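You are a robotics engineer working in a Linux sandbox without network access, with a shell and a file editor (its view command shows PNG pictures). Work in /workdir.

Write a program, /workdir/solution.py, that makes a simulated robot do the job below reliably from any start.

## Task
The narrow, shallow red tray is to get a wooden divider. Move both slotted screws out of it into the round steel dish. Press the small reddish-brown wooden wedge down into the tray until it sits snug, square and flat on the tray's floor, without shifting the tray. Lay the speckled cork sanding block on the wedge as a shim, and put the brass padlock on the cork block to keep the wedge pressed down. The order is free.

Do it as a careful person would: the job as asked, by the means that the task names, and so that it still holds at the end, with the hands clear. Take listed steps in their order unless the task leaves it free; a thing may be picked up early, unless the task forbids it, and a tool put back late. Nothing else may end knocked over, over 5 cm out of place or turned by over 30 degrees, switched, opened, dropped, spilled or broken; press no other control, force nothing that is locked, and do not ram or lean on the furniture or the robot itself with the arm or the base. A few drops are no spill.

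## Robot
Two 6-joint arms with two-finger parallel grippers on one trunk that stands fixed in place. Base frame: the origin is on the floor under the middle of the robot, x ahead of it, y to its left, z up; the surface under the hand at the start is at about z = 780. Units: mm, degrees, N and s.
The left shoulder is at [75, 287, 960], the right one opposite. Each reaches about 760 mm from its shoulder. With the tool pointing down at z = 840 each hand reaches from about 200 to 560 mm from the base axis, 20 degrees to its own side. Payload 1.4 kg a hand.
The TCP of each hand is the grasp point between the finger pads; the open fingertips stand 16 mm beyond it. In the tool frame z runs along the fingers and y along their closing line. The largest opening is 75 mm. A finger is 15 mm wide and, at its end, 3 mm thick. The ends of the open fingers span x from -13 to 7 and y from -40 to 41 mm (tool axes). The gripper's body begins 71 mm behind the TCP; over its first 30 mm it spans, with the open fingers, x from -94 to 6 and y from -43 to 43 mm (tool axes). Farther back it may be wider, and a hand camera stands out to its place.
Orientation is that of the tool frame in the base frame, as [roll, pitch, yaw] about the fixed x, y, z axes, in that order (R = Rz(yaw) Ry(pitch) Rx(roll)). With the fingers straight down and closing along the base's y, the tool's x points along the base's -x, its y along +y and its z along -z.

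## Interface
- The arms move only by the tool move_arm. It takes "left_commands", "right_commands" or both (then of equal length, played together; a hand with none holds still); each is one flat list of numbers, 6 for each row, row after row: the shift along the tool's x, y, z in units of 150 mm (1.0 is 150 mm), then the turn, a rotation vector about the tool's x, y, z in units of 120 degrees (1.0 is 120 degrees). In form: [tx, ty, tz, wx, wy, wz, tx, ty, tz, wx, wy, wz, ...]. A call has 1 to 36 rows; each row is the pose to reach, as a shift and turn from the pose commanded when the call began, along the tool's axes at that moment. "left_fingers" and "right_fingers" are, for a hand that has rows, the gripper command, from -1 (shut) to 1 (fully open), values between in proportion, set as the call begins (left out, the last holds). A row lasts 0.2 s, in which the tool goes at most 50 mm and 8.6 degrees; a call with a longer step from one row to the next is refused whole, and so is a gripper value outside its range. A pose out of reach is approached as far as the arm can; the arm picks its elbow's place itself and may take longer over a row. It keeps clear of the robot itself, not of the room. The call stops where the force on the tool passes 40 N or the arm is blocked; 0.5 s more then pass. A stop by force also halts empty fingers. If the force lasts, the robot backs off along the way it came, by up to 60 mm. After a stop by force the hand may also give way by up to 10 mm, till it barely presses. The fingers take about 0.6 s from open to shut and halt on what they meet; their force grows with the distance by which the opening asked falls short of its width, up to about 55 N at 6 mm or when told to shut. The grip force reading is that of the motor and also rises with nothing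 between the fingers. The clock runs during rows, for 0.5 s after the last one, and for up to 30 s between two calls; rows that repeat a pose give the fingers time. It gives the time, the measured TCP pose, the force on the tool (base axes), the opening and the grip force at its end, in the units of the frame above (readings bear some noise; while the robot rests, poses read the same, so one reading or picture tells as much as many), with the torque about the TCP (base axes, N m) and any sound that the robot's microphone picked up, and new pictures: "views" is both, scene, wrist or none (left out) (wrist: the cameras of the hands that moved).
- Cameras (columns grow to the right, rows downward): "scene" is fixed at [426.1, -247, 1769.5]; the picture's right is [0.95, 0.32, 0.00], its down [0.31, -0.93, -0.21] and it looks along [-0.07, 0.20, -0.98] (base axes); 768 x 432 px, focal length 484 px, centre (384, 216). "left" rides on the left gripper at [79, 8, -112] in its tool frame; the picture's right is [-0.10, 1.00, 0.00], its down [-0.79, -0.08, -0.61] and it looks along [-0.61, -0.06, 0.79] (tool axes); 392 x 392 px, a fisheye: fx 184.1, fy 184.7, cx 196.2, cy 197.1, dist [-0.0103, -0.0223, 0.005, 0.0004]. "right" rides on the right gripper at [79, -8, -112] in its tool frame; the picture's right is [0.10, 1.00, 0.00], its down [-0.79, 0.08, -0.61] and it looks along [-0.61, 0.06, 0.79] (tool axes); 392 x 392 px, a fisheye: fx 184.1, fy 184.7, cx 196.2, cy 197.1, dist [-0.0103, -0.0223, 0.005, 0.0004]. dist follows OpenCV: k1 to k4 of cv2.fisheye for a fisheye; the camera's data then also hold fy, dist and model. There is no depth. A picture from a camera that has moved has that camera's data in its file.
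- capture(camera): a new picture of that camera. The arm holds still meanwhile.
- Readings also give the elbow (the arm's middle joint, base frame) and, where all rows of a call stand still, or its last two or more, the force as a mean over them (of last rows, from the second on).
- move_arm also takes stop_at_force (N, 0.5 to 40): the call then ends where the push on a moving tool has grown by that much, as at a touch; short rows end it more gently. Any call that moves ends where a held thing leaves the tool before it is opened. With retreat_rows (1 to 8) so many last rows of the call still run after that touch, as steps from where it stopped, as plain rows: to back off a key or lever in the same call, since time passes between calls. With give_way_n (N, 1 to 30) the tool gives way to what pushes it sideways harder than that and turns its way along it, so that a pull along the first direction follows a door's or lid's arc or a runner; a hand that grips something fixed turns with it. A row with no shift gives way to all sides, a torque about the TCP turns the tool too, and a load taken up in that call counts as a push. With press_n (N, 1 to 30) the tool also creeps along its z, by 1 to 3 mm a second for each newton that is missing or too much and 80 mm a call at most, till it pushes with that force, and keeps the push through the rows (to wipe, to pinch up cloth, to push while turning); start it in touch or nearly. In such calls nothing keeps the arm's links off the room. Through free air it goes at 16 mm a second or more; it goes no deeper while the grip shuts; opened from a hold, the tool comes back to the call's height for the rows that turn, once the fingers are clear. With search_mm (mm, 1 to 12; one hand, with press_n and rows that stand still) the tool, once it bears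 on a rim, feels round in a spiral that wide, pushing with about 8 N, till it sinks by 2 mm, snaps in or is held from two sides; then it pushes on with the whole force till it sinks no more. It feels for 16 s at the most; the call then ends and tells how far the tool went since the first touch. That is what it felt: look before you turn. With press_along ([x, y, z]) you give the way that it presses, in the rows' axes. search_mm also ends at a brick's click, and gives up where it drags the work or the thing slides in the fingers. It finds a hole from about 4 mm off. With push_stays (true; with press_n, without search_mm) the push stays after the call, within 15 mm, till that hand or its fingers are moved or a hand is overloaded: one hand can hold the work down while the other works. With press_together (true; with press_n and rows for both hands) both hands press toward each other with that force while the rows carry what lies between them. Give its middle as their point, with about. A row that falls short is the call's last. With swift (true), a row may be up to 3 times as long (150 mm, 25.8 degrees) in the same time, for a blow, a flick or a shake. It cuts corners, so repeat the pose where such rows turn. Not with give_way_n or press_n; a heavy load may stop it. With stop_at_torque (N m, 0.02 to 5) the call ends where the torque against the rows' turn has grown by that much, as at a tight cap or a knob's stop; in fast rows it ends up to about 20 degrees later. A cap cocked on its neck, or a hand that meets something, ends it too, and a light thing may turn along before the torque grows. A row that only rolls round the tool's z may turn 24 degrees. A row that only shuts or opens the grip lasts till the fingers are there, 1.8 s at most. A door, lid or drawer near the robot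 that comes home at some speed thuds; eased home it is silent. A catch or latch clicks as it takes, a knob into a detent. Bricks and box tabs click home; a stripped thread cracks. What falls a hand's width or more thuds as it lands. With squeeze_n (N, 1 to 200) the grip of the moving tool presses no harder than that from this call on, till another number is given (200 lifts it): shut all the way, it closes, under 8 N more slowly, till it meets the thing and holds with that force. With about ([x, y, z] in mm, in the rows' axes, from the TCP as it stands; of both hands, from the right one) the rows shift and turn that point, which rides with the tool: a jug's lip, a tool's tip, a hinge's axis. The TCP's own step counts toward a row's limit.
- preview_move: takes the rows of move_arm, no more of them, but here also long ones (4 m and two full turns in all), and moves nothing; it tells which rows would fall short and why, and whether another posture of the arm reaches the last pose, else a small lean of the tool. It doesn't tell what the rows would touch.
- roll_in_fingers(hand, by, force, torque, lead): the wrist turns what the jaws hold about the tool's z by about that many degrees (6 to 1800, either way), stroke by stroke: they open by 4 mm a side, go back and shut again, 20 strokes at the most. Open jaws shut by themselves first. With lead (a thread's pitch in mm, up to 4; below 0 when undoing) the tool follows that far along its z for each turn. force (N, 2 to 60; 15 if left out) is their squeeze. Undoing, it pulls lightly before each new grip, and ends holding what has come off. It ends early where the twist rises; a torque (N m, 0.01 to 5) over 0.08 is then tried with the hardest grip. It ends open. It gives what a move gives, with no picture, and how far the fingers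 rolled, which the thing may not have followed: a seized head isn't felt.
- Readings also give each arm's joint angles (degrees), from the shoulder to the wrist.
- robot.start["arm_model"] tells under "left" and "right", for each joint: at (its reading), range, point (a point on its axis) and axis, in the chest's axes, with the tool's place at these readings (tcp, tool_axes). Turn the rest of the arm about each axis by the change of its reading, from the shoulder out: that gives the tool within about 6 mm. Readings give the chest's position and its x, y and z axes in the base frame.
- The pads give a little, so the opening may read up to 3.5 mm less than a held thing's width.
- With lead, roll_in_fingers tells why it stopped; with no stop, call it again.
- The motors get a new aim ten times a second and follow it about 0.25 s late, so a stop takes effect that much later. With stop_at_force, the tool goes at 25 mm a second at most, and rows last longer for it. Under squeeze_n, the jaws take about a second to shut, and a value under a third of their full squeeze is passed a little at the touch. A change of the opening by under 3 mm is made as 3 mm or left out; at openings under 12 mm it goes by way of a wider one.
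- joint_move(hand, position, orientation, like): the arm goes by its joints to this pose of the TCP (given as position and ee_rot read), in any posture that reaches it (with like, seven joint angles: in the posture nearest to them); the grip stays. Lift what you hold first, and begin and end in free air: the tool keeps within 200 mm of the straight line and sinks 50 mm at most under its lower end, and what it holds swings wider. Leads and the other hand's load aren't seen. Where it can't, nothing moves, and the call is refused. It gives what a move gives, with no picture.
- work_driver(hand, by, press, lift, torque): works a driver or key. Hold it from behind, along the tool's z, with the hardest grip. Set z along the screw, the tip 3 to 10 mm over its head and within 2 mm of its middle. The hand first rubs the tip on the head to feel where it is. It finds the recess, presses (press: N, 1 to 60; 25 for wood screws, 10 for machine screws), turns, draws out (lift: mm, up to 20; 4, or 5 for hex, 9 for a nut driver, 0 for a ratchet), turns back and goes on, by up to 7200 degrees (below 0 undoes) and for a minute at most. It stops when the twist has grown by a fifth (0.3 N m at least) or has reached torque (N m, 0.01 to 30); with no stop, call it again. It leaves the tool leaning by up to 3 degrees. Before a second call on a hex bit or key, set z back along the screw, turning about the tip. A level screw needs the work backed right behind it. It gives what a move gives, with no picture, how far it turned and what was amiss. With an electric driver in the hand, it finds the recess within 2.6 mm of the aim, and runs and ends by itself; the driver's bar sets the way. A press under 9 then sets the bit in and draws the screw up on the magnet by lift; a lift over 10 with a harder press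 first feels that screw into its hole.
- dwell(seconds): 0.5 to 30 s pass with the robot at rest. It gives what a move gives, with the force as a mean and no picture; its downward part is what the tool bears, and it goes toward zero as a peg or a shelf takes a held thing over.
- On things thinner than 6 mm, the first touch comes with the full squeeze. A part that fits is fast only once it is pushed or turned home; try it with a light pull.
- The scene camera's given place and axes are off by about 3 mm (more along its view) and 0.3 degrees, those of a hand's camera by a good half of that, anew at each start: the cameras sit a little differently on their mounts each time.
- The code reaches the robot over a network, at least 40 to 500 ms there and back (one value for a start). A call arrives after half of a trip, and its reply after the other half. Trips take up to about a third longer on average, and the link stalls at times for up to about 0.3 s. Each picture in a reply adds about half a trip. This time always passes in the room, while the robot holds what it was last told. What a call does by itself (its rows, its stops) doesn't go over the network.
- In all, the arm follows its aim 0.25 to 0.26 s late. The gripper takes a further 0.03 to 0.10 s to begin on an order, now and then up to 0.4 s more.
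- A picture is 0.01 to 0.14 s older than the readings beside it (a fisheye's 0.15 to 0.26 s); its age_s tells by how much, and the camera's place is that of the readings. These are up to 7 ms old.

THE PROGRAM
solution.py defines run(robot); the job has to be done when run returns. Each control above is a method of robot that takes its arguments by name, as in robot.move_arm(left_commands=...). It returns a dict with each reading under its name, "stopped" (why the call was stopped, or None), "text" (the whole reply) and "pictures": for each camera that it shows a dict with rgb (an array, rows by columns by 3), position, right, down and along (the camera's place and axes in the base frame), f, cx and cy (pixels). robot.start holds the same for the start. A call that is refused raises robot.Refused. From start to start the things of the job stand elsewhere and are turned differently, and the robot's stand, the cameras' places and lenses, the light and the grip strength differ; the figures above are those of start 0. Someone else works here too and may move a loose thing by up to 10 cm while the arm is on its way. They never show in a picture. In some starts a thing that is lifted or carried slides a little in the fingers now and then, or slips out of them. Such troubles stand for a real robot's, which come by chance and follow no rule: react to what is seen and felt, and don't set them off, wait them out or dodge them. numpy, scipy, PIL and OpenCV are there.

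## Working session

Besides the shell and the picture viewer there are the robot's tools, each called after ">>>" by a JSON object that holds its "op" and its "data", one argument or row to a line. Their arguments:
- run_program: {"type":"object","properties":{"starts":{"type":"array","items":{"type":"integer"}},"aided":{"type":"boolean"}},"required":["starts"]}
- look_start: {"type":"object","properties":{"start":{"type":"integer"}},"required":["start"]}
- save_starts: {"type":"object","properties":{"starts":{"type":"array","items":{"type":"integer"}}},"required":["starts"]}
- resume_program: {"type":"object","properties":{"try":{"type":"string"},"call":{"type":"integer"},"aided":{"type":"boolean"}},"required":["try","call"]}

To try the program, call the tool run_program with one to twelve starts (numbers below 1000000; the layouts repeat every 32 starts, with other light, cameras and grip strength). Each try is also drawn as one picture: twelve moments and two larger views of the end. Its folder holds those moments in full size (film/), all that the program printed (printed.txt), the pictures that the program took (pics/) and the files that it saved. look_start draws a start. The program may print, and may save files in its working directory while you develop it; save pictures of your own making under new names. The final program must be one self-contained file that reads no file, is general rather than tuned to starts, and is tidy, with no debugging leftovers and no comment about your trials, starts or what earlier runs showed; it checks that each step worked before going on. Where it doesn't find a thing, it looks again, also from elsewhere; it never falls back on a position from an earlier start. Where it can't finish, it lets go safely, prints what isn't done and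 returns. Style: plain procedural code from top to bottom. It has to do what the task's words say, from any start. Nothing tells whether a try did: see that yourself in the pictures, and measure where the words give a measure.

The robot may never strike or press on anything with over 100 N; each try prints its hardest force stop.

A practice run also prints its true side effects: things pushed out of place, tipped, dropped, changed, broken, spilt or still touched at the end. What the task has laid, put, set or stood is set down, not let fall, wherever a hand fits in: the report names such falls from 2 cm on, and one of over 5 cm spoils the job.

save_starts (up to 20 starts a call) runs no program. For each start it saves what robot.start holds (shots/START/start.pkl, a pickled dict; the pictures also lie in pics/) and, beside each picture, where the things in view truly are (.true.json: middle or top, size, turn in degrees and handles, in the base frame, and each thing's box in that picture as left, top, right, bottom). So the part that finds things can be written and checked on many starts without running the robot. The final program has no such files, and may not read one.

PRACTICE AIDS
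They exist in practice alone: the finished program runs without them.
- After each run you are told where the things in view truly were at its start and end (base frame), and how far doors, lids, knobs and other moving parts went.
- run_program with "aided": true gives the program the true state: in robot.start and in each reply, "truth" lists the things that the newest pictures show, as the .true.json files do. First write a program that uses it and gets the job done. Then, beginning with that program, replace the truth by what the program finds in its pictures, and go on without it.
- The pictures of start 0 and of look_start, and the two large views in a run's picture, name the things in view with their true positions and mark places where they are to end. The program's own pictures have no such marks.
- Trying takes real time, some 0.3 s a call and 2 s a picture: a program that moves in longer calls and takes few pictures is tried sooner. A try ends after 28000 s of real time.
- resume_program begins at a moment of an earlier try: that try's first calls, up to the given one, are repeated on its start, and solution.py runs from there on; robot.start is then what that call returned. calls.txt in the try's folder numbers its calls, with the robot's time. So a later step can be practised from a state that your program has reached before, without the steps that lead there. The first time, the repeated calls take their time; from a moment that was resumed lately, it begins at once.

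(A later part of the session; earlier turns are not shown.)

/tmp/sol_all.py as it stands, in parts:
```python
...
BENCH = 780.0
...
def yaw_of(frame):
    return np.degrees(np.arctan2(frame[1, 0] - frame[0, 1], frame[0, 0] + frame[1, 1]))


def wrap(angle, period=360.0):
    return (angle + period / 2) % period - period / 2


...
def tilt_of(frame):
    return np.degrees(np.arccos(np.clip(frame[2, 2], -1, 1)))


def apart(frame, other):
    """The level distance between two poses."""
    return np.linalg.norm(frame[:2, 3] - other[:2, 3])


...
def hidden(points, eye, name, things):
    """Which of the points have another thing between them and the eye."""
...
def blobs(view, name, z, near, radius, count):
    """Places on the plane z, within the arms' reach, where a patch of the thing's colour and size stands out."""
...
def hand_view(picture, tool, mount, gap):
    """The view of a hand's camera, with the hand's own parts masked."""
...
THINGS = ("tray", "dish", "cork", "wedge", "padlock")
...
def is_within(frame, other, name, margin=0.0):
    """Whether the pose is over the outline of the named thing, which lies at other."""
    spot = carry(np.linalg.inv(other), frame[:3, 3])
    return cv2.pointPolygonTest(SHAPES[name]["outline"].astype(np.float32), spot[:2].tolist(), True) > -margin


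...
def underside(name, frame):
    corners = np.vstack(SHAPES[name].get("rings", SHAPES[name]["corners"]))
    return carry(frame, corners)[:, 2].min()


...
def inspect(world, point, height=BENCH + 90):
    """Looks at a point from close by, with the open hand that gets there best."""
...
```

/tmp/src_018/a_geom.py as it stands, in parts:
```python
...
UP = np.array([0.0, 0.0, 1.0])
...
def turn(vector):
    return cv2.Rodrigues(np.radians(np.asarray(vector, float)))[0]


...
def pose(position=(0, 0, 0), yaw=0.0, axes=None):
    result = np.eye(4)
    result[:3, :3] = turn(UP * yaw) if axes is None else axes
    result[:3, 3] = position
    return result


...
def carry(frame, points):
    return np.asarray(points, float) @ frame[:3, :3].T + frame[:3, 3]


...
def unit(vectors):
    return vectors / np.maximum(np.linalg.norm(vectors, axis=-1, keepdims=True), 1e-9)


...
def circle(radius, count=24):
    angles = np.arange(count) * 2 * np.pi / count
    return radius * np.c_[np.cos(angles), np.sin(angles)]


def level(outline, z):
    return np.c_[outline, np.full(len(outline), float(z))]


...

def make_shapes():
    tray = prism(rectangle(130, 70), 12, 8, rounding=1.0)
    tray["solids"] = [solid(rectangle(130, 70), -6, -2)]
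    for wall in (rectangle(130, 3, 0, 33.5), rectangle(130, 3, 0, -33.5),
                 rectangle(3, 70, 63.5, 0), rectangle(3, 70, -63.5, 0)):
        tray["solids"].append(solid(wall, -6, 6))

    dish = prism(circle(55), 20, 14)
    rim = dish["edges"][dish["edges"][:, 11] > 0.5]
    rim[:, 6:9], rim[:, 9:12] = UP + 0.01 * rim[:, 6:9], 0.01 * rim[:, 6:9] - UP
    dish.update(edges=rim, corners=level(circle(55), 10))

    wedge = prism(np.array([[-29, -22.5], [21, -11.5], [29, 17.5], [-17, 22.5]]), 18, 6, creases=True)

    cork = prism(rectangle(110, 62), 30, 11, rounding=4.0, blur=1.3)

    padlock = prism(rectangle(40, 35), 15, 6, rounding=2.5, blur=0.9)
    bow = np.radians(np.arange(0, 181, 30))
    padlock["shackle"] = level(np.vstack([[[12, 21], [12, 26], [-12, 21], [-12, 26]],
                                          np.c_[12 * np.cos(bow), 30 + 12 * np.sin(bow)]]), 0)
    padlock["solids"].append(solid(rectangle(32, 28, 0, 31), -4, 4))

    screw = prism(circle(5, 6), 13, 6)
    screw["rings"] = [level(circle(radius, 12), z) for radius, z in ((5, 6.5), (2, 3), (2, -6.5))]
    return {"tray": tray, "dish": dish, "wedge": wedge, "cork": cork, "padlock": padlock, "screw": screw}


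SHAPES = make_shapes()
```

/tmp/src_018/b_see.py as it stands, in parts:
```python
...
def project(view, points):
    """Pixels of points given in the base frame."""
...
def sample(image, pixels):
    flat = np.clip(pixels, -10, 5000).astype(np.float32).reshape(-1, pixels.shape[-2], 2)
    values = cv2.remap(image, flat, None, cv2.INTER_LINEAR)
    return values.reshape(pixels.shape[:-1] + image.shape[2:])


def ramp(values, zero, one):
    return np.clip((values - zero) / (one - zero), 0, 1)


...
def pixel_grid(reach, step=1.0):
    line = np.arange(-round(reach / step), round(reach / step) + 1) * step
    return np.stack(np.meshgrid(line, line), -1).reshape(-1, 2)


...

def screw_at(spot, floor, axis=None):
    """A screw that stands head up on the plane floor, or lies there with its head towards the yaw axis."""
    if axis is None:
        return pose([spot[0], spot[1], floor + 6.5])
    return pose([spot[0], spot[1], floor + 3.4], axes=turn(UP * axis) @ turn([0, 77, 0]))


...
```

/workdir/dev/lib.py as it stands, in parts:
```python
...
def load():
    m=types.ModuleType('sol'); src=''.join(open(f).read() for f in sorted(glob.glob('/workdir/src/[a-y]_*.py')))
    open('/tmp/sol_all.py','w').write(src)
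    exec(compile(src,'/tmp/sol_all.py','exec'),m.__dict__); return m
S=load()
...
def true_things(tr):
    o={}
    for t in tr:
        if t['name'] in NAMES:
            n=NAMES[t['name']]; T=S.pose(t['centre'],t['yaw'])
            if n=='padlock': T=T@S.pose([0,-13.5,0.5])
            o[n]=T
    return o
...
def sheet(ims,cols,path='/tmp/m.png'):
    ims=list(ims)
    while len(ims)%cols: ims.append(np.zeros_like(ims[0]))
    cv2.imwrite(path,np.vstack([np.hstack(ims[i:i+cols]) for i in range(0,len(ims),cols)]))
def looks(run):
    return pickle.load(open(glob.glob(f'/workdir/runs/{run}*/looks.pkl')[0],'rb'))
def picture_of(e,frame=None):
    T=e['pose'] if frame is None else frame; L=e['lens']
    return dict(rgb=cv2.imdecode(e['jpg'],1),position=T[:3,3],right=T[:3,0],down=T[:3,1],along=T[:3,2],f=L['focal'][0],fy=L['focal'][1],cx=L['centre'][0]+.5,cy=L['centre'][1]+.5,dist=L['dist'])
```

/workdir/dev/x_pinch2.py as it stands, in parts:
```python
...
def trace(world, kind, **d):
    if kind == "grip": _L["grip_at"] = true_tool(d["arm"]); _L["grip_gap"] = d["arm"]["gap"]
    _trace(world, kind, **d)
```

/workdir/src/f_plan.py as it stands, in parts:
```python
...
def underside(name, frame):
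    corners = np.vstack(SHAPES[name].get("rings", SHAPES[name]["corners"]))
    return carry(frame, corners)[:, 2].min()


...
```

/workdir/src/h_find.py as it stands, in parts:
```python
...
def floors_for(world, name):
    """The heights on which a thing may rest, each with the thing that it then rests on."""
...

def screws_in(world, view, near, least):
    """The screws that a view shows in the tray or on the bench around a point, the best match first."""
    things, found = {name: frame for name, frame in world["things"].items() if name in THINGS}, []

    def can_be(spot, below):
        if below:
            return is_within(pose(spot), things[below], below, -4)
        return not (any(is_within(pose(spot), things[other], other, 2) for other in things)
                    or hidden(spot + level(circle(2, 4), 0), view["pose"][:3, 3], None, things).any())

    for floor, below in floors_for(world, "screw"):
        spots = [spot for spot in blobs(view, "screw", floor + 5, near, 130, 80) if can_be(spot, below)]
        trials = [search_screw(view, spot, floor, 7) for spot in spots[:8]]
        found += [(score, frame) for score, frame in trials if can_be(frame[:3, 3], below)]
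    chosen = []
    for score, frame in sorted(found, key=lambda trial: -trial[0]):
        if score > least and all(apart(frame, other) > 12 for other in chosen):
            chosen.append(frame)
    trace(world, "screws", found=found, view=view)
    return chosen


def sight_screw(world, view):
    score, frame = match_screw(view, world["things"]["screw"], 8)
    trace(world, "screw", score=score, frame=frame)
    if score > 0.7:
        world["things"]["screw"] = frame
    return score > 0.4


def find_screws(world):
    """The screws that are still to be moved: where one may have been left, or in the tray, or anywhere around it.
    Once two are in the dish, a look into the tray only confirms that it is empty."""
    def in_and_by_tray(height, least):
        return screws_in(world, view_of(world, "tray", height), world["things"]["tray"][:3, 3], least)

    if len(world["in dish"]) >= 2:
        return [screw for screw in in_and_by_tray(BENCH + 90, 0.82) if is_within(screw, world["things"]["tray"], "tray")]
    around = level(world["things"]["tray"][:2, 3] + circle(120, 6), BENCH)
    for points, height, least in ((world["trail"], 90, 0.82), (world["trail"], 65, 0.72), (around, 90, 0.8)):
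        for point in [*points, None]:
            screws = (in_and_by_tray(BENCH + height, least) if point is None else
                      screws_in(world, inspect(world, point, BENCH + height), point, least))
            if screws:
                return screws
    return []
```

```bash
cd /workdir; cat dev/x_pinch2.py dev/x_trace.py dev/lib.py dev/pin dev/sm dev/t_est.py; ls dev; ls tries 2>/dev/null | tail -5; ls
```

```text
def _pinch_run(robot):
    world = new_world(robot)
    find_containers(world)
    rng = np.random.default_rng(int(abs(world["arms"]["left"]["mount"][0, 3]) * 1e4))
    def drop_at_home(arm, along):
        F = tips_over(carry(world["things"]["tray"], [along, 0, 9])); c = effort(world, arm, F, [10], ("screw",)) + rng.uniform(0, 6, len(F))
        travel(world, arm, F[c.argmin()])
        set_fingers(world, arm, arm["gap"] + 11); arm["held"] = None
    for i in range(26):
        view = view_of(world, "tray", BENCH + 90); tray = world["things"]["tray"]
        screws = [T for T in screws_in(world, view, tray[:3, 3], 0.78)]
        screws.sort(key=lambda T: abs(T[2, 2]))
        best = None
        for T in screws:
            world["things"]["screw"] = T; world["other screws"] = [o for o in screws if o is not T]
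            lying = abs(T[2, 2]) < .7; floor = underside("screw", T)
            point = carry(T, [0, 0, 6]) if lying else T[:3, 3]
            axis = np.degrees(np.arctan2(T[1, 2], T[0, 2]))
            for k in range(400):
                heading, lean = rng.uniform(-180, 180), rng.choice([10, 18, 24, 30, 35, 39])
                if lying and k < 150 and i % 3 and abs(wrap(heading - axis, 180)) > 30: continue
                G = tips_at([*point[:2], floor + (1.2 if lying else 3.5)], heading, lean, 9.5 if not lying else 4)
                opening = 20 if k < 300 else 16
                for arm in world["arms"].values():
                    if effort(world, arm, [lifted(G, 0.5)], [8, 14, opening], ("screw",))[0] < 9 + k / 60 and (best is None or apart(true_tool(arm), G) < 200): best = arm
                if best: break
            if best: break
        if not best: _p("NOPLAN"); break
        side = G[:3, 1]; fwd = np.cross(side, UP)
        dx, dz = (rng.uniform(-1.5, 1.5), rng.uniform(-0.5, 0.7)) if lying else (0, 0)
        SQUEEZE["screw"] = sq = int(rng.choice([5, 12]))
        plan = dict(name="screw", arm=best, grip=np.linalg.inv(T) @ pose(dx * fwd + dz * UP) @ G, in_hand=np.linalg.inv(G) @ T, width=10, opening=opening, spot=None)
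        before = _true().get("tray")
        out = take(world, plan)
        arm = best; gap = arm["gap"]
        if "origin" in plan:
            m = _L["grip_at"][:3, 3] - (plan["origin"] @ np.linalg.inv(T) @ G)[:3, 3]
            ax = np.degrees(np.arccos(np.clip(unit(T[:2, 2]) @ fwd[:2], -1, 1))) if lying else -1
            after = _true().get("tray")
            _p("PINCH", f"{T[2,2]:.1f} {180-tilt_of(G):.0f} {m@fwd:.1f} {m@side:.1f} {m[2]:.1f} {sq} {ax:.0f} {_L['grip_gap']} {gap} {out}", f"{apart(before[0], after[0]):.0f}" if before and after else "?")
        if out == "held": drop_at_home(arm, np.clip(carry(np.linalg.inv(tray), T[:3, 3])[0], -25, 25))
        world["things"].pop("screw", None); world["other screws"] = []
_run = _pinch_run
_trace = trace
def trace(world, kind, **d):
    if kind == "grip": _L["grip_at"] = true_tool(d["arm"]); _L["grip_gap"] = d["arm"]["gap"]
    _trace(world, kind, **d)


import pickle, traceback
np.set_printoptions(precision=1, suppress=True, linewidth=200)
_N = {'red screw tray': 'tray', 'steel dish': 'dish', 'wood offcut': 'wedge', 'sanding block': 'cork', 'padlock': 'padlock'}
_L = {"n": 0, "truth": None, "log": None, "t": 0, "looks": [], "pic": 0}
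def _p(*a):
    print(f"{_L['n']:3d} {_L['t']:5.1f}", *a, file=_L["log"], flush=True)
def _true():
    o = {}
    for t in _L["truth"] or []:
        if t['name'] in _N:
            n = _N[t['name']]; T = pose(t['centre'], t['yaw'])
            o[n] = (T @ pose([0, -13.5, 0.5]) if n == 'padlock' else T, t['tilt'])
    return o
def _f(T): return f"{T[:3,3]} yaw {yaw_of(T):.1f} tilt {tilt_of(T):.1f}"
def trace(world, kind, **d):
    if kind == "fit":
        r = d["result"]; chi = r["change"] @ np.linalg.solve(d["prior"] + 1e-6 * np.eye(len(d["prior"])), r["change"])
        _p("    fit", f"chi {chi:.0f}", r["change"][:6], " ".join(f"{n[:3]}{m[0]:.2f}/{m[1]}" for n, m in r["met"].items()))
    elif kind == "look":
        a = d["arm"]; v = d["view"]; tt = _true()
        errs = " ".join(f"{n[:3]}{np.r_[(v['seen'][n]-tt[n][0])[:3,3], wrap(yaw_of(v['seen'][n])-yaw_of(tt[n][0]), YAW_RANGE[n])]}" for n in v["seen"] if n in tt)
        _p("   look", _L["pic"], a["hand"][0], true_tool(a)[:3, 3], "gap", a["gap"], "F", a["force"], errs)
        _L["looks"].append(dict(n=_L["n"], pic=_L["pic"], hand=a["hand"], pose=v["pose"], seen=dict(v["seen"]), things=dict(world["things"]), tool=true_tool(a), gap=a["gap"], mount=a["mount"], held=a["held"], in_hand=a.get("in_hand"), lens={k: v[k] for k in ("dist", "focal", "centre")}, jpg=cv2.imencode(".png", v["rgb"].astype(np.uint8))[1], truth=_L["truth"]))
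    elif kind == "miss": _p("  miss", d["what"], d["miss"], f"elbow {d['arm']['joints'][2]:.0f}")
    elif kind == "plan":
        P = d["plan"]; T = world["things"][d["name"]]
        if "arm" in P: G = T @ P["grip"]; _p("PLAN", d["name"], f"{P['cost']:.1f}", _f(T), P["arm"]["hand"], f"lean {180-tilt_of(G):.0f} cant {np.degrees(np.arcsin(G[2,1])):.0f}", P["width"], None if P["spot"] is None else _f(P["spot"]))
        else: _p("PLAN none", d["name"], _f(T))
    elif kind == "spot": _p(" spot", d["name"], f"{d['score']:.2f}", d["frame"] is not None and _f(d["frame"]))
    elif kind == "screws": _p(" screws", [f"{s:.2f} {_f(T)}" for s, T in d["found"] if s > .45], [t['centre'] for t in _L["truth"] or [] if t['name'] == 'slotted screw'])
    elif kind == "screw": _p("   screw", f"{d['score']:.2f}", d["frame"][:3, 3])
    elif kind == "error": traceback.print_exc(file=_L["log"])
    elif kind == "grip": _p(" GRIP gap", d["arm"]["gap"])
    elif kind == "press": _p(" PRESS", d["force"], true_tool(d["arm"])[:3, 3], f"lean {180-tilt_of(true_tool(d['arm'])):.0f}", d["arm"]["force"], *[_f(T[0]) for n, T in _true().items() if n == "tray" and not d["force"]])
    elif kind == "placed": _p(" PLACED", d["name"], d["name"] in world["things"] and _f(world["things"][d["name"]]), list(d["view"]["seen"]))
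    else: _p(kind.upper(), {k: (np.round(v, 2) if isinstance(v, (float, np.ndarray)) else v) for k, v in d.items() if k not in ("view", "arm")})
class _Robot:
    def __init__(s, r): s.r = r; s.start = r.start; s.Refused = r.Refused
    def __getattr__(s, name):
        def call(**k):
            rep = getattr(s.r, name)(**k); _L["n"] += 1; _L["t"] = rep.get("t", _L["t"])
            if rep.get("pictures"): _L["pic"] += 1; _L["truth"] = rep.get("truth")
            rep.pop("truth", None)
            if rep.get("stopped"): _p("STOPPED", rep["stopped"])
            for key in rep:
                if "sound" in key and rep[key]: _p("SOUND", key, rep[key])
            return rep
        return call
_run = run
def run(robot):
    _L["log"] = open("log.txt", "w")
    try: _run(_Robot(robot))
    except Exception: traceback.print_exc(file=_L["log"]); print(traceback.format_exc()[-600:])
    _p("END"); _L["log"].close(); pickle.dump(_L["looks"], open("looks.pkl", "wb")); print("calls", _L["n"], "t", _L["t"])
import sys,glob,types,json,pickle,numpy as np,cv2
np.set_printoptions(precision=2,suppress=True,linewidth=200)
def load():
    m=types.ModuleType('sol'); src=''.join(open(f).read() for f in sorted(glob.glob('/workdir/src/[a-y]_*.py')))
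    open('/tmp/sol_all.py','w').write(src)
    exec(compile(src,'/tmp/sol_all.py','exec'),m.__dict__); return m
S=load()
from common import truth,start,get,reading,campose
NAMES={'red screw tray':'tray','steel dish':'dish','wood offcut':'wedge','sanding block':'cork','padlock':'padlock'}
def true_things(tr):
    o={}
    for t in tr:
        if t['name'] in NAMES:
            n=NAMES[t['name']]; T=S.pose(t['centre'],t['yaw'])
            if n=='padlock': T=T@S.pose([0,-13.5,0.5])
            o[n]=T
    return o
def draw(view,things,k=3,col=(0,255,0),im=None):
    if im is None: im=cv2.resize(view['rgb'][:,:,::-1].astype(np.uint8),None,fx=k,fy=k,interpolation=cv2.INTER_CUBIC)
    for n,T in things.items():
        if n not in S.SHAPES or T is None: continue
        P,px,half,nr,ol=S.seen_edges(view,n,T,{a:b for a,b in things.items() if a in S.SHAPES and b is not None})
        for p,h in zip(px,half):
            a=((p-.7*h+.5)*k-.5)*16; b=((p+.7*h+.5)*k-.5)*16
            if abs(a).max()<1e6: cv2.line(im,tuple(int(v) for v in a),tuple(int(v) for v in b),col,1,cv2.LINE_AA,4)
        if n=='padlock':
            for p in S.project(view,S.carry(T,S.SHAPES[n]['shackle'])):
                if abs(p).max()<1e4: cv2.circle(im,tuple(int(v) for v in (p+.5)*k),1,col,-1)
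    return im
def sheet(ims,cols,path='/tmp/m.png'):
    ims=list(ims)
    while len(ims)%cols: ims.append(np.zeros_like(ims[0]))
    cv2.imwrite(path,np.vstack([np.hstack(ims[i:i+cols]) for i in range(0,len(ims),cols)]))
def looks(run):
    return pickle.load(open(glob.glob(f'/workdir/runs/{run}*/looks.pkl')[0],'rb'))
def picture_of(e,frame=None):
    T=e['pose'] if frame is None else frame; L=e['lens']
    return dict(rgb=cv2.imdecode(e['jpg'],1),position=T[:3,3],right=T[:3,0],down=T[:3,1],along=T[:3,2],f=L['focal'][0],fy=L['focal'][1],cx=L['centre'][0]+.5,cy=L['centre'][1]+.5,dist=L['dist'])
#!/bin/bash
cd /workdir/runs; for d in $1_*; do grep -H "NOPLAN\|Error" $d/log.txt; done; for d in $1_*; do grep PINCH $d/log.txt | sed "s/^/${d##*start} /"; done > /tmp/pin; awk '$5<0.7 && $5>-0.7 {print $11, "l"$6, "x"$7, "y"$8, "z"$9, "sq"$10, $12, $13, $14, "t"$15, $1"@"$2}' /tmp/pin | sort -n; echo; awk '$5>0.7 || $5<-0.7 {print $5, $14, "sq"$10, "t"$15}' /tmp/pin | sort | uniq -c
#!/bin/bash
# one-line summary of each start of a run
for d in /workdir/runs/$1_start*; do echo -n "${d##*_start}: "; awk '/OUTCOME/{gsub(/[{}:,\x27]/,""); o=$5" "$7; if($7=="placed") printf "%s ", substr($5,1,3); else printf "[%s %s@%s] ", substr($5,1,3),$7,$1} /PLAN/{if($NF!="None") printf "(via) "} /STOPPED/{printf "STOP@%s ",$1} /SOUND/{printf "SOUND@%s ",$1} /Error/{printf "ERROR "} END{print ""}' $d/log.txt; done
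from lib import *
import re
rows=[]
for d in sum([sorted(glob.glob(f'/workdir/runs/{r}_start*')) for r in sys.argv[1:]],[]):
    L=pickle.load(open(d+'/looks.pkl','rb')); lines=open(d+'/log.txt').read().split('\n')
    for i,line in enumerate(lines):
        m=re.match(r'\s*(\d+)\s+\S+\s+GRIP gap (\S+)',line)
        if not m: continue
        n,gap=int(m[1]),float(m[2]); es=[e for e in L if e['n']<n]; e=es[-1]
        if 'screw' not in e['things']: continue
        T=e['things']['screw']; tt=true_things(e['truth'])
        if 'tray' not in tt: continue
        A=e['things']['tray']; B=tt['tray']
        if abs(S.wrap(S.yaw_of(A)-S.yaw_of(B)))>90: B=B@S.pose(yaw=180)
        sc=[(S.carry(A@np.linalg.inv(B),t['centre']),t['tilt']) for t in e['truth'] if t['name']=='slotted screw']
        if not sc: continue
        c,tilt=min(sc,key=lambda q:np.linalg.norm(q[0]-T[:3,3]))
        side=e['tool'][:3,1]; fwd=np.cross(side,S.UP); dd=c-T[:3,3]
        ax=np.degrees(np.arccos(np.clip(S.unit(T[:2,2])@fwd[:2],-1,1))) if abs(T[2,2])<.7 else -1
        score=[l.split()[3] for l in lines[:i] if re.match(r'\s*\d+\s+\S+\s+screw ',l)][-2:]
        loc=S.carry(np.linalg.inv(A),c)
        rows.append(f"{'ok ' if gap>2 else 'BAD'} est {S.tilt_of(T):3.0f} true {tilt:3.0f} ax {ax:4.0f} true-est f{dd@fwd:5.1f} s{dd@side:5.1f} lean {180-S.tilt_of(e['tool']):2.0f} at {loc[0]:3.0f},{loc[1]:3.0f} {' '.join(score)} {d.split('start')[1]}@{e['n']}")
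print('\n'.join(sorted(rows)))
build.sh
common.py
err.pkl
final.sh
kin.py
lg
lib.py
pin
sm
t_clut.py
t_cmd.py
t_crop.py
t_end.py
t_err.py
t_est.py
t_fing.py
t_fric.py
t_fric2.py
t_hand.py
t_held.py
t_j.py
t_k.py
t_lag.py
t_like.py
t_m2.py
t_model.py
t_model2.py
t_mount.py
t_mount2.py
t_over.py
t_pad.py
t_pics.py
t_plan.py
t_pos.py
t_scene.py
t_scr.py
t_scr2.py
t_scr3.py
t_scrbad.py
t_scrcache.py
t_screwlook.py
t_scrfuse.py
t_scrmove.py
t_scrset.py
t_scrshow.py
t_scrtpl.py
t_set.py
t_show.py
t_slide.py
t_sp.py
t_spk.py
t_tip.py
t_touch.py
t_tray.py
t_traymove.py
t_true.py
t_wrist.py
x_drop.py
x_fric.py
x_pinch.py
x_pinch2.py
x_pos.py
x_press.py
x_settle.py
x_touch.py
x_trace.py
__pycache__
dev
pics
runs
shots
solution.py
src
start0
```

```bash
cd /workdir; cp -r src /tmp/src_023; python - <<'EOF'
import re
p='src/a_geom.py'; s=open(p).read()
s=s.replace('''def make_shapes():
''','''def skin_of(profile):
    """Points all over a round thing, whose profile gives radius and z, and the normals there."""
    points, normals = [], []
    for start, end in zip(profile, profile[1:]):
        along = unit(end - start)
        for radius, z in np.linspace(start, end, int(np.linalg.norm(end - start) / 0.3) + 2):
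            ring = circle(1, int(radius * 21) + 3)
            points.append(level(radius * ring, z))
            normals.append(level(-along[1] * ring, along[0]))
    return np.vstack(points), np.vstack(normals)


def make_shapes():
''')
s=s.replace('''    screw["rings"] = [level(circle(radius, 12), z) for radius, z in ((5, 6.5), (2, 3), (2, -6.5))]
''','''    screw["skin"], screw["normals"] = skin_of(np.array([[0, 6.5], [5, 6.5], [2, 3], [2, -6.5], [0, -6.5]]))
''')
open(p,'w').write(s)
p='src/b_see.py'; s=open(p).read()
i=s.index('def screw_at(')
s=s[:i]+'''def screw_poses(spot, floor):
    """The ways in which a screw may rest on the plane floor: head up, head down, or lying."""
    standing = [pose([*spot[:2], floor + 6.5], axes=turn([tilt, 0, 0])) for tilt in (0, 180)]
    return standing + [pose([*spot[:2], floor + 3.4], axes=turn(UP * axis) @ turn([0, 77, 0])) for axis in range(0, 360, 15)]


def screw_image(view, frame, cell):
    """How a screw stands out in the view, drawn in cells of so many pixels. Its head is a mirror that hardly shows
    where it reflects the ground."""
    way = unit(frame[:3, 3] - view["pose"][:3, 3])
    front = SHAPES["screw"]["normals"] @ frame[:3, :3].T @ way < 0
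    points, kind = carry(frame, SHAPES["screw"]["skin"][front]), SHAPES["screw"]["normals"][front, 2]
    normals = SHAPES["screw"]["normals"][front] @ frame[:3, :3].T
    shine = 0.05 + 0.95 * ramp(way[2] - 2 * (normals @ way) * normals[:, 2], -0.6, 0)
    shine = np.where(abs(kind) < 0.01, 1, np.maximum(shine, 0.2 * (kind > 0.99)))
    order = np.argsort(-points @ way)
    cells = ((project(view, points[order]) - project(view, frame[:3, 3])) / cell + 30).round().astype(int).clip(0, 60)
    image = np.zeros((61, 61), np.float32)
    image[cells[:, 1], cells[:, 0]] = shine[order]
    return cv2.GaussianBlur(image, (0, 0), 1 / cell)


def screw_scores(view, frame, shifts):
    """How well a screw fits the picture, from 0 to 1, at each of these level shifts of its pose."""
    middle, slack = project(view, frame[:3, 3]), int(abs(shifts).max() / 0.3) + 2
    cell = 0.4 * view["focal"][0] / np.linalg.norm(frame[:3, 3] - view["pose"][:3, 3])
    spots = middle + cell * pixel_grid(30 + slack).reshape(61 + 2 * slack, -1, 2)
    patch, image = sample(view["like"]["screw"] * view["free"], spots), screw_image(view, frame, cell)
    contrast = cv2.matchTemplate(patch, image - image.mean(), cv2.TM_CCORR) / image.var() / image.size
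    scores = cv2.matchTemplate(patch, image, cv2.TM_CCOEFF_NORMED) * ramp(contrast, 0.1, 0.4)
    return sample(scores, (project(view, frame[:3, 3] + shifts) - middle) / cell + slack)


def match_screw(views, frames, reach):
    """Which of these poses of a screw, shifted by up to reach, fits all the views best, and how well."""
    shifts = level(pixel_grid(reach, 0.4), 0)
    scores = np.array([np.mean([screw_scores(view, frame, shifts) for view in views], 0) for frame in frames])
    index, shift = np.unravel_index(scores.argmax(), scores.shape)
    return scores.max(), pose(shifts[shift]) @ frames[index]
'''
open(p,'w').write(s)
p='src/f_plan.py'; s=open(p).read()
s=s.replace('''    corners = np.vstack(SHAPES[name].get("rings", SHAPES[name]["corners"]))
    return carry(frame, corners)[:, 2].min()
''','''    return carry(frame, SHAPES[name].get("skin", SHAPES[name]["corners"]))[:, 2].min()
''')
open(p,'w').write(s)
EOF
cat dev/t_scrcache.py; sed -n 1,40p dev/t_scrset.py
```

```text
from lib import *
D=pickle.load(open('/tmp/screws.pkl','rb')); C=[]
for k,q in enumerate(D):
    e=q['e']; v=None
    for s in q['screws']:
        dist=np.linalg.norm(s['c']-e['pose'][:3,3]); way=S.unit(s['c']-e['pose'][:3,3])
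        if dist>235 or e['tool'][2,3]<812 or any(0<np.linalg.norm(o['c']-s['c'])<15 for o in q['screws']): continue
        things={n:T for n,T in e['things'].items() if n in S.THINGS}
        if S.hidden(s['c'][None]+[0,0,1],e['pose'][:3,3],None,things)[0]: continue
        if v is None: p=picture_of(e); v=S.hand_view(p,e['pose']@np.linalg.inv(e['mount']),e['mount'],e['gap'])
        c=S.project(v,s['c']).round().astype(int)
        if c.min()<45 or c.max()>347: continue
        sl=np.s_[c[1]-45:c[1]+45,c[0]-45:c[0]+45]
        if v['free'][sl][38:52,38:52].min()<1: continue
        intray=S.is_within(S.pose(s['c']),things['tray'],'tray')
        C.append(dict(k=k,run=q['run'],n=e['n'],s=s,dist=dist,way=way,floor=784 if intray else 780,rgb=v['rgb'][sl],things=things,
            view=dict(pose=v['pose'],dist=v['dist'],focal=v['focal'],centre=v['centre']-(c-45),free=v['free'][sl].copy(),like={'screw':v['like']['screw'][sl].copy()})))
pickle.dump(C,open('/tmp/scache.pkl','wb')); print(len(C),sum(30<c['s']['tilt']<150 for c in C),len({(c['run'],c['s']['raw']) for c in C if 30<c['s']['tilt']<150}))
from lib import *
# data set of screw sightings: picture, view pose, true centre in the map frame
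D=[]
for d in sum([sorted(glob.glob(f'/workdir/runs/{r}_start*')) for r in sys.argv[1:]],[]):
    try: L=pickle.load(open(d+'/looks.pkl','rb'))
    except Exception: continue
    last=None
    for e in L:
        if e['held'] or not e['truth'] or e['n']==last or 'tray' not in e['seen']: continue
        last=e['n']; tt=true_things(e['truth'])
        if 'tray' not in tt: continue
        A=e['seen']['tray']; B=tt['tray']
        if abs(S.wrap(S.yaw_of(A)-S.yaw_of(B)))>90: B=B@S.pose(yaw=180)
        M=S.pose([*A[:2,3],786],S.yaw_of(A))@np.linalg.inv(B)
        sc=[dict(c=S.carry(M,t['centre']),tilt=t['tilt'],yaw=t['yaw'],raw=tuple(t['centre']),size=t.get('size'),box=t.get('box')) for t in e['truth'] if t['name']=='slotted screw']
        sc=[s for s in sc if np.linalg.norm(s['c']-e['pose'][:3,3])<260 and not('dish' in e['things'] and np.linalg.norm((s['c']-e['things']['dish'][:3,3])[:2])<52)]
        if sc: D.append(dict(run=d.split('/')[-1],e={k:e[k] for k in ('n','pose','mount','gap','lens','jpg','things','tool','seen')},screws=sc))
pickle.dump(D,open('/tmp/screws.pkl','wb')); print(len(D),'views',sum(s['tilt']>30 for q in D for s in q['screws']),'lying',sum(s['tilt']<30 for q in D for s in q['screws']),'standing')
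```

```bash
cd /workdir/runs; cat 022_*/log.txt | grep -E "miss (take screw 0|sunk)" | awk '{$1="";$2="";print}' | sed 's/[][]/ /g' | awk '{ if ($2=="sunk") print "sunk", $5; else print "take", $7}' | sort | awk '{a[$1]=a[$1]" "$2} END{for(k in a) print k, a[k]}' | cut -c1-1500; /workdir/dev/pin 022 | head -50
```

```text
take  -0. -0. -0.2 -0.2 -0.2 -0.3 -0.6 -0.7 -0.7 -0.8 -0.8 -0.8 -1. -1. -1.1 -1.3 -1.5 -2.4 -2.9 -3. 0.1 0.3 0.3 0.3 0.3 0.3 0.4 0.5 0.5 0.5 0.7 0.7 0.7 0.8 1. 1. 1.1 1.1 1.1 1.1 1.2 1.3 1.4 1.4 1.4 1.5 1.5 1.6 1.7 1.7 1.9 14. 14. 14.2 14.6 14.7 14.8 14.8 15. 15. 15.2 15.3 15.7 15.9 15.9 16. 16.2 16.3 16.3 16.3 16.5 16.5 16.6 16.7 16.7 17. 17.1 17.2 17.2 17.2 17.3 17.3 17.4 17.5 17.5 17.6 17.6 17.7 17.7 18. 18.1 18.1 18.2 18.4 18.4 18.6 19.3 19.3 2.1 2.1 2.2 2.4 2.7 2.7 2.9 20.1 20.5 21.2 21.6 22.5 3.1 3.6 3.6 3.6 4. 4.3 5.9
sunk  -0.2 -0.4 -0.5 -0.6 -0.7 -0.8 -0.8 -0.9 -1.1 -1.4 -1.4 -1.5 -1.6 -1.6 -1.6 -2.8 -3.1 -4.5 0.2 0.2 0.5 0.6 0.6 0.8 0.9 1.1 1.5 1.5 1.8
022_start21/log.txt:261 798.0 NOPLAN
022_start46/log.txt:203 590.1 NOPLAN
022_start8/log.txt: 61 171.2 NOPLAN
2 l39 x2.7 y1.2 z-0.1 sq5 8.7 8.7 held t3 21@181
4 l18 x-0.9 y0.1 z-2.3 sq5 3.6 3.6 held t0 46@45
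4 l30 x2.4 y0.3 z-0.8 sq12 3.4 3.4 held t4 21@217
6 l35 x-0.6 y0.7 z-0.2 sq5 3.2 3.6 held t0 21@193
7 l39 x2.1 y-0.6 z-0.1 sq12 0.0 19.9 dropped t1 21@207
8 l24 x-2.1 y-0.9 z-3.0 sq5 8.9 8.9 held t0 46@148
8 l39 x0.1 y-0.2 z-1.2 sq12 8.6 8.6 held t1 21@170
9 l18 x1.4 y-2.2 z-1.4 sq5 4.0 4.0 held t1 46@164
11 l30 x-1.5 y-0.2 z-1.7 sq12 3.3 3.3 held t0 46@79
17 l10 x-1.2 y-0.2 z0.5 sq5 0.0 20.1 dropped t7 46@174
17 l39 x-1.4 y-1.5 z-0.5 sq12 0.2 20.1 dropped t1 21@23
17 l39 x2.5 y0.8 z-1.3 sq12 0.0 19.9 dropped t3 21@33
18 l18 x0.6 y1.3 z-2.2 sq12 8.6 8.6 held t0 46@121
20 l39 x1.3 y-0.3 z-1.8 sq5 8.2 8.2 held t0 46@27
21 l35 x-0.3 y0.6 z-0.8 sq12 0.0 19.9 dropped t3 21@235
24 l39 x0.6 y-0.1 z-3.1 sq5 8.6 8.6 held t0 46@70
38 l10 x-1.5 y1.1 z0.2 sq5 0.0 20.1 dropped t10 46@89
40 l24 x-1.8 y-1.1 z-3.6 sq5 3.6 3.6 held t1 46@36
59 l39 x-0.0 y-0.9 z-0.2 sq5 4.0 4.0 held t2 21@100
65 l24 x-3.0 y0.4 z-2.0 sq12 0.0 20.1 dropped t11 46@182
83 l35 x-1.2 y0.6 z-1.0 sq5 0.0 19.9 dropped t11 21@250
106 l39 x-2.3 y0.2 z-1.1 sq5 0.0 20.1 dropped t1 46@113
147 l39 x1.6 y0.9 z-1.1 sq5 12.9 12.9 held t4 21@133
150 l30 x-1.9 y0.7 z-2.3 sq12 0.0 20.1 dropped t3 46@194
150 l35 x-1.3 y0.2 z-0.1 sq12 8.6 8.6 held t1 21@86
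151 l24 x-0.5 y-0.8 z-1.3 sq12 0.0 19.8 dropped t12 8@52
152 l39 x1.4 y0.5 z-1.0 sq5 8.6 8.6 held t1 21@149
157 l30 x-1.0 y-0.0 z-0.2 sq12 8.0 8.4 held t1 21@258
157 l35 x-2.7 y1.2 z-2.6 sq5 0.0 20.1 dropped t0 46@55
163 l35 x2.0 y0.9 z-0.3 sq12 8.6 8.6 held t4 21@108
169 l24 x0.9 y-1.2 z0.6 sq5 3.8 3.8 held t5 21@56
179 l30 x-0.5 y0.6 z0.3 sq5 8.9 8.9 held t1 21@65
180 l39 x-1.1 y-0.7 z-0.5 sq12 0.0 20.1 dropped t1 46@20

      1 -1.0 dropped sq12 t0
      1 -1.0 dropped sq12 t3
      1 1.0 dropped sq12 t0
      3 1.0 dropped sq12 t2
      1 1.0 dropped sq12 t4
      3 1.0 dropped sq5 t0
      2 1.0 dropped sq5 t4
      4 1.0 held sq12 t0
      2 1.0 held sq5 t0
      1 1.0 held sq5 t1
```

```bash
cd /workdir/runs; for d in 022_start21 022_start46 022_start8; do grep -E "miss (take screw 0|sunk)|GRIP|look" $d/log.txt | grep -B4 -A2 -E "sunk.* -[2-4]\.[0-9] +[-0-9.]+ +[-0-9.]+ +[-0-9.]+ *\]" | cut -c1-150 | head -30; done
```

```text
 41 129.9   miss take screw 0 [-0.6 -0.3 22.5  0.2 -0.1 -0.1] elbow 32
 42 132.3    look 34 r [553.  -26.4 805.8] gap 19.6 F [2.1 0.6 1.8] tra[ 0.3 -2.4 -0.  -0.4] wed[-1.4 -3.2 -0.   0.4] pad[-0.6 -2.8 -0.  -0.4]
 42 132.3   miss take screw 0 [-0.4 -0.6  1.   0.  -0.1  0.1] elbow 34
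 43 134.1    look 35 r [552.1 -26.8 801.8] gap 19.6 F [-8.4 -2.8  0.9] tra[ 0.3 -2.3  0.  -0.5] wed[-1.3 -3.3 -0.   0.6] pad[-0.6 -2.8 -0.  -0.4]
 43 134.1   miss sunk [-1.3 -1.  -3.1 -0.2  0.5  0.2] elbow 34
 44 136.2  GRIP gap 8.9
 45 138.1    look 36 r [553.6 -26.7 818. ] gap 8.9 F [-0.5  0.2 -2.6] tra[ 0.1 -3.1  0.1 -0.5] dis[ 2.8 -9.3 -0.  -0.5] wed[-1.1 -3.5 -0.   0.7] pad[-
 32 100.0   miss take screw 0 [-0.1 -0.5 18.4 -0.2 -0.1 -0.1] elbow 51
 33 102.2    look 27 r [ 541.2 -109.2  806.3] gap 20.8 F [0.1 0.3 2.3] tra[-2.8 -1.8  0.  -0. ] dis[-4.4 -2.5 -0.   0.3]
 33 102.2   miss take screw 0 [ 0.4 -0.1  2.1 -0.1  0.  -0.1] elbow 52
 34 104.1    look 28 r [ 537.8 -110.2  799.7] gap 20.8 F [-0.7 -0.6  1. ] tra[-3.  -1.6 -0.   0. ] dis[-4.4 -2.5 -0.  -0. ]
 34 104.1   miss sunk [-3.  -1.  -4.5 -0.2  0.8 -0. ] elbow 53
 35 107.0  GRIP gap 3.6
 36 108.9    look 29 r [ 536.3 -109.5  817.2] gap 3.6 F [-1.4 -0.8 -3. ] tra[-2.6 -1.2  0.1 -0. ] dis[-4.3 -2.3  0.   0.1]
--
 59 181.1   miss take screw 0 [-1.2 -0.3 17.3 -0.3  0.3 -0. ] elbow 49
 60 183.3    look 48 r [ 526.4 -114.1  807.5] gap 20.8 F [-1.7 -1.   2.1] tra[-2.8 -1.3  0.  -0.2] dis[-5.6 -1.2 -0.   0.1]
 60 183.3   miss take screw 0 [0.8 0.7 1.7 0.  0.2 0. ] elbow 50
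 61 185.3    look 49 r [ 524.1 -115.1  803. ] gap 20.8 F [1.9 1.2 1. ] tra[-2.7 -1.3  0.  -0.2] dis[-5.7 -1.2 -0.   0.4]
 61 185.3   miss sunk [-1.6 -0.3 -2.8 -0.   0.5 -0. ] elbow 52
 62 187.6  GRIP gap 0.0
 64 191.9    look 50 r [ 521.6 -115.8  850.1] gap 20.1 F [-0.3  0.3 -2.3] tra[-5.  -1.7  0.  -0.2] dis[-5.7 -1.1 -0.  -0.3] cor[-4.  -1.   0.  -0.3]
```

```bash
cd /workdir/runs/022_start46; ls; sed -n 31,37p calls.txt | cut -c1-600
```

```text
calls.txt
film
film.png
log.txt
looks.pkl
pics
printed.txt
solution.py
31 97.0 s move_arm
32 100.0 s move_arm
33 102.2 s move_arm
34 104.1 s move_arm
35 107.0 s move_arm
36 108.9 s move_arm
37 114.4 s move_arm
```

```bash
cd /workdir; python - <<'EOF'
p='src/h_find.py'; s=open(p).read()
i=s.index('def screws_in('); j=s.index('def find_screws(')
s=s[:i]+'''def screws_in(world, view, near, least):
    """The screws that a view shows in the tray or on the bench around a point, the best match first."""
    things, found = {name: frame for name, frame in world["things"].items() if name in THINGS}, []

    def can_be(spot, below):
        if below:
            return is_within(pose(spot), things[below], below, -4)
        return not (any(is_within(pose(spot), things[other], other, 2) for other in things)
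                    or hidden(spot + level(circle(2, 4), 0), view["pose"][:3, 3], None, things).any())

    for floor, below in floors_for(world, "screw"):
        spots = [spot for spot in blobs(view, "screw", floor + 5, near, 130, 80) if can_be(spot, below)]
        trials = [match_screw([view], screw_poses(spot, floor), 8) for spot in spots[:8]]
        found += [(score, frame) for score, frame in trials if can_be(frame[:3, 3], below)]
    chosen = []
    for score, frame in sorted(found, key=lambda trial: -trial[0]):
        if score > least and all(apart(frame, other) > 10 for _, other in chosen):
            chosen.append((score, frame))
    trace(world, "screws", found=found, view=view)
    return chosen


def shows(world, view, frame):
    """Whether nothing stands between the camera and a screw at this pose."""
    things = {name: world["things"][name] for name in THINGS if name in world["things"]}
    return (sample(view["free"], project(view, carry(frame, SHAPES["screw"]["corners"]))).min() > 0.5
            and not hidden(frame[None, :3, 3] + 2 * UP, view["pose"][:3, 3], None, things)[0])


def earlier_views(world):
    """The views in which the screw was studied, placed by the tray as the map has that now."""
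    return [{**view, "pose": world["things"]["tray"] @ np.linalg.inv(view["seen"]["tray"]) @ view["pose"]}
            for view in world["screw views"] if "tray" in view["seen"]]


def study_screw(world, frame):
    """One view can mislead about a screw that has fallen over, so this matches it in views from several sides.
    Gives how well it fits, and its pose."""
    views = world["screw views"] = []
    for shift in level(circle(55, 3), 0):
        view = inspect(world, frame[:3, 3] + shift, BENCH + 70)
        views += [view] * bool(shows(world, view, frame))
    poses = screw_poses(frame[:3, 3], underside("screw", frame))
    return match_screw(earlier_views(world) or views[-1:] or [view], poses, 10)


def sight_screw(world, view):
    """Whether the view shows the screw resting as the map has it. Corrects its place."""
    frame, studied = world["things"]["screw"], earlier_views(world) if "tray" in view["seen"] else []
    if not shows(world, view, frame):
        return bool(studied)
    frame = match_screw(studied + [view], [frame], 8)[1]
    score = match_screw([view], [frame], 2)[0]
    trace(world, "screw", score=score, frame=frame)
    if not world["screw views"] and match_screw([view], screw_poses(frame[:3, 3], underside("screw", frame)), 6)[0] > score + 0.1:
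        return False
    if studied or score > 0.65:
        world["things"]["screw"] = frame
    return score > 0.4


'''+s[j:]
open(p,'w').write(s)
EOF
python - <<'EOF'
import os; os.chdir('/workdir/dev')
import sys; sys.path.insert(0,'.')
from lib import *
import time
C=pickle.load(open('/tmp/scache.pkl','rb'))
def cls(t): return 0 if t<30 else 2 if t>150 else 1
rng=np.random.default_rng(0); idx=rng.permutation(len(C))
sub=[C[i] for i in idx if cls(C[i]['s']['tilt'])==1][:200]+[C[i] for i in idx if cls(C[i]['s']['tilt'])==0][:300]
t=time.time(); R=[]
for c in sub:
    P=S.screw_poses(c['s']['c'],c['floor'])
    s,T=S.match_screw([c['view']],P,8); s0,T0=S.match_screw([c['view']],P[:1],8)
    R.append((cls(c['s']['tilt']),cls(S.tilt_of(T)),np.linalg.norm((T[:3,3]-c['s']['c'])[:2]),s,s0,np.linalg.norm((T0[:3,3]-c['s']['c'])[:2]),np.degrees(np.arccos(-c['way'][2]))))
R=np.array(R); print((time.time()-t)/len(sub))
for k in (0,1):
  for lo,hi in ((0,45),(45,55),(55,90)):
    r=R[(R[:,0]==k)&(R[:,6]>=lo)&(R[:,6]<hi)]
    print(k,lo,len(r),'right',np.mean(r[:,1]==k).round(2),'err',np.percentile(r[:,2],[50,90,100]).round(1),'score',np.percentile(r[:,3],[0,5,50]).round(2),'standing score',np.percentile(r[:,4],[0,5,50,95,100]).round(2),'gain',np.percentile(r[:,3]-r[:,4],[0,5,50,95,100]).round(2),'err0',np.percentile(r[:,5],[50,90,100]).round(1))
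EOF
```

```text
0.04824896764755249
0 0 157 right 1.0 err [0.9 1.6 8.5] score [0.8  0.92 0.96] standing score [0.8  0.92 0.96 0.97 0.98] gain [0. 0. 0. 0. 0.] err0 [0.9 1.6 8.5]
0 45 84 right 1.0 err [0.9 1.7 2.6] score [0.86 0.92 0.95] standing score [0.86 0.92 0.95 0.97 0.97] gain [0. 0. 0. 0. 0.] err0 [0.9 1.7 2.6]
0 55 59 right 0.98 err [1.4 2.5 8.8] score [0.61 0.74 0.92] standing score [0.61 0.73 0.92 0.96 0.96] gain [0.   0.   0.   0.   0.01] err0 [1.4 2.5 8.6]
1 0 72 right 0.9 err [1.3 3.6 8.1] score [0.54 0.63 0.93] standing score [0.22 0.39 0.76 0.88 0.9 ] gain [0.   0.   0.14 0.5  0.64] err0 [ 5.2  8.1 10.8]
1 45 79 right 1.0 err [ 1.4  4.  10.5] score [0.48 0.68 0.86] standing score [0.15 0.28 0.71 0.88 0.91] gain [0.03 0.05 0.17 0.55 0.68] err0 [ 7.7  9.8 11.3]
1 55 49 right 0.98 err [ 2.2  8.4 10.2] score [0.61 0.64 0.81] standing score [0.02 0.12 0.59 0.75 0.79] gain [0.   0.05 0.23 0.7  0.86] err0 [ 5.7  9.4 10.8]
```

```bash
cd /workdir/dev; cat > t_scrfalse.py <<'EOF'
from lib import *
F={}
def tr(w,kind,**d): F.update(d)
S.trace=tr
R=[];M=[]
for d in sum([sorted(glob.glob(f'/workdir/runs/{r}_start*')) for r in sys.argv[1:]],[]):
    L=pickle.load(open(d+'/looks.pkl','rb')); last=None; k=0
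    for e in L:
        if e['held'] or not e['truth'] or e['n']==last or 'tray' not in e['seen'] or e['gap']<70 or not 850<e['tool'][2,3]<885: continue
        last=e['n']; tt=true_things(e['truth']); th={n:T for n,T in e['things'].items() if n in S.THINGS}
        if 'tray' not in tt or ('wedge' in th and S.apart(th['wedge'],th['tray'])<30): continue
        if np.linalg.norm(e['pose'][:3,3]-th['tray'][:3,3])>300: continue
        k+=1
        if k>6: break
        A=e['seen']['tray']; B=tt['tray']
        if abs(S.wrap(S.yaw_of(A)-S.yaw_of(B)))>90: B=B@S.pose(yaw=180)
        Mx=S.pose([*A[:2,3],786],S.yaw_of(A))@np.linalg.inv(B)
        sc=[(S.carry(Mx,t['centre']),t['tilt']) for t in e['truth'] if t['name']=='slotted screw']
        v=S.hand_view(picture_of(e),e['pose']@np.linalg.inv(e['mount']),e['mount'],e['gap'])
        got=S.screws_in({'things':th},v,th['tray'][:3,3],.4)
        for s,T in got:
            near=min([np.linalg.norm(c[:2]-T[:2,3]) for c,_ in sc]+[99]); tray=S.is_within(T,th['tray'],'tray')
            if near>12: R.append((round(float(s),2),tray,round(near),d.split('/')[-1],e['n'],S.carry(np.linalg.inv(A),T[:3,3]).round()))
        for c,t in sc:
            if S.is_within(S.pose(c),th['tray'],'tray') and S.shows({'things':th},v,S.pose(c)):
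                M.append((round(float(max([s for s,T in got if np.linalg.norm(c[:2]-T[:2,3])<12]+[0])),2),t,d.split('/')[-1],e['n']))
for tray in (True,False):
    print('false, tray' if tray else 'false, bench'); [print('  ',*r) for r in sorted([r for r in R if r[1]==tray],key=lambda r:-r[0])[:12]]
print(len(M)); [print('  ',*m) for m in sorted(M)[:14]]
EOF
python t_scrfalse.py 016 017 022
```

```text
false, tray
   0.84 True 99 016_start3 27 [ 17. -29.   1.]
   0.79 True 39 017_start27 15 [ 46. -29.   1.]
   0.77 True 99 016_start12 40 [-60. -25.   5.]
   0.77 True 99 016_start12 41 [-61. -26.   4.]
   0.76 True 99 017_start27 27 [ 50. -30.   1.]
   0.74 True 99 017_start29 27 [ 28. -30.   1.]
   0.7 True 99 017_start23 28 [61. -3.  1.]
   0.68 True 99 017_start23 28 [61. 25.  1.]
   0.61 True 73 017_start28 19 [ 46. -31.   1.]
false, bench
   0.83 False 99 016_start16 4 [121. -24.  -3.]
   0.81 False 99 016_start16 16 [121. -26.  -3.]
   0.79 False 99 016_start12 41 [-8. 38. -3.]
   0.76 False 99 016_start12 40 [-6. 37.  1.]
   0.76 False 99 016_start12 41 [136.   2.   0.]
   0.75 False 99 016_start12 40 [124.   8.  -3.]
   0.71 False 93 017_start25 15 [67.  9. -3.]
   0.7 False 99 017_start25 27 [ 67. -11.  -3.]
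   0.69 False 99 017_start28 3 [ -17. -111.   -3.]
   0.67 False 99 016_start16 17 [116.  -2.  -3.]
   0.64 False 99 016_start16 5 [131. -17.  -3.]
   0.62 False 48 017_start27 4 [ 48. -39.  -3.]
133
   0.79 78 022_start46 13
   0.83 78 022_start46 12
   0.83 78 022_start46 22
   0.86 0 016_start21 18
   0.87 0 017_start31 8
   0.9 0 016_start21 20
   0.9 78 022_start21 28
   0.91 0 016_start22 15
   0.92 0 017_start28 6
   0.92 0 017_start28 20
   0.92 0 022_start46 13
   0.92 78 022_start21 17
   0.92 78 022_start8 12
   0.92 78 022_start8 13
```

```bash
cd /workdir/dev; cat > /tmp/v.py <<'EOF'
import sys; sys.path.insert(0,'/workdir/dev')
from lib import *
ims=[]
for d,n,loc in [('016_start3',27,(17,-29,1)),('017_start27',15,(46,-29,1)),('016_start12',40,(-60,-25,5)),('017_start29',27,(28,-30,1)),('017_start23',28,(61,-3,1)),('016_start16',4,(121,-24,-3)),('016_start12',41,(-8,38,-3)),('016_start12',41,(136,2,0))]:
    e=[e for e in pickle.load(open(f'/workdir/runs/{d}/looks.pkl','rb')) if e['n']==n][0]
    v=S.hand_view(picture_of(e),e['pose']@np.linalg.inv(e['mount']),e['mount'],e['gap'])
    c=S.project(v,S.carry(e['seen']['tray'],loc)).round().astype(int); sl=np.s_[max(c[1]-25,0):c[1]+25,max(c[0]-25,0):c[0]+25]
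    a=cv2.resize(v['rgb'][sl][:,:,::-1].astype(np.uint8),(150,150),interpolation=cv2.INTER_NEAREST); b=cv2.resize((v['like']['screw'][sl]*255).astype(np.uint8),(150,150),interpolation=cv2.INTER_NEAREST)
    ims.append(np.vstack([a,cv2.cvtColor(b,8)]))
sheet(ims,8)
EOF
python /tmp/v.py
```

```text
(no output)
```

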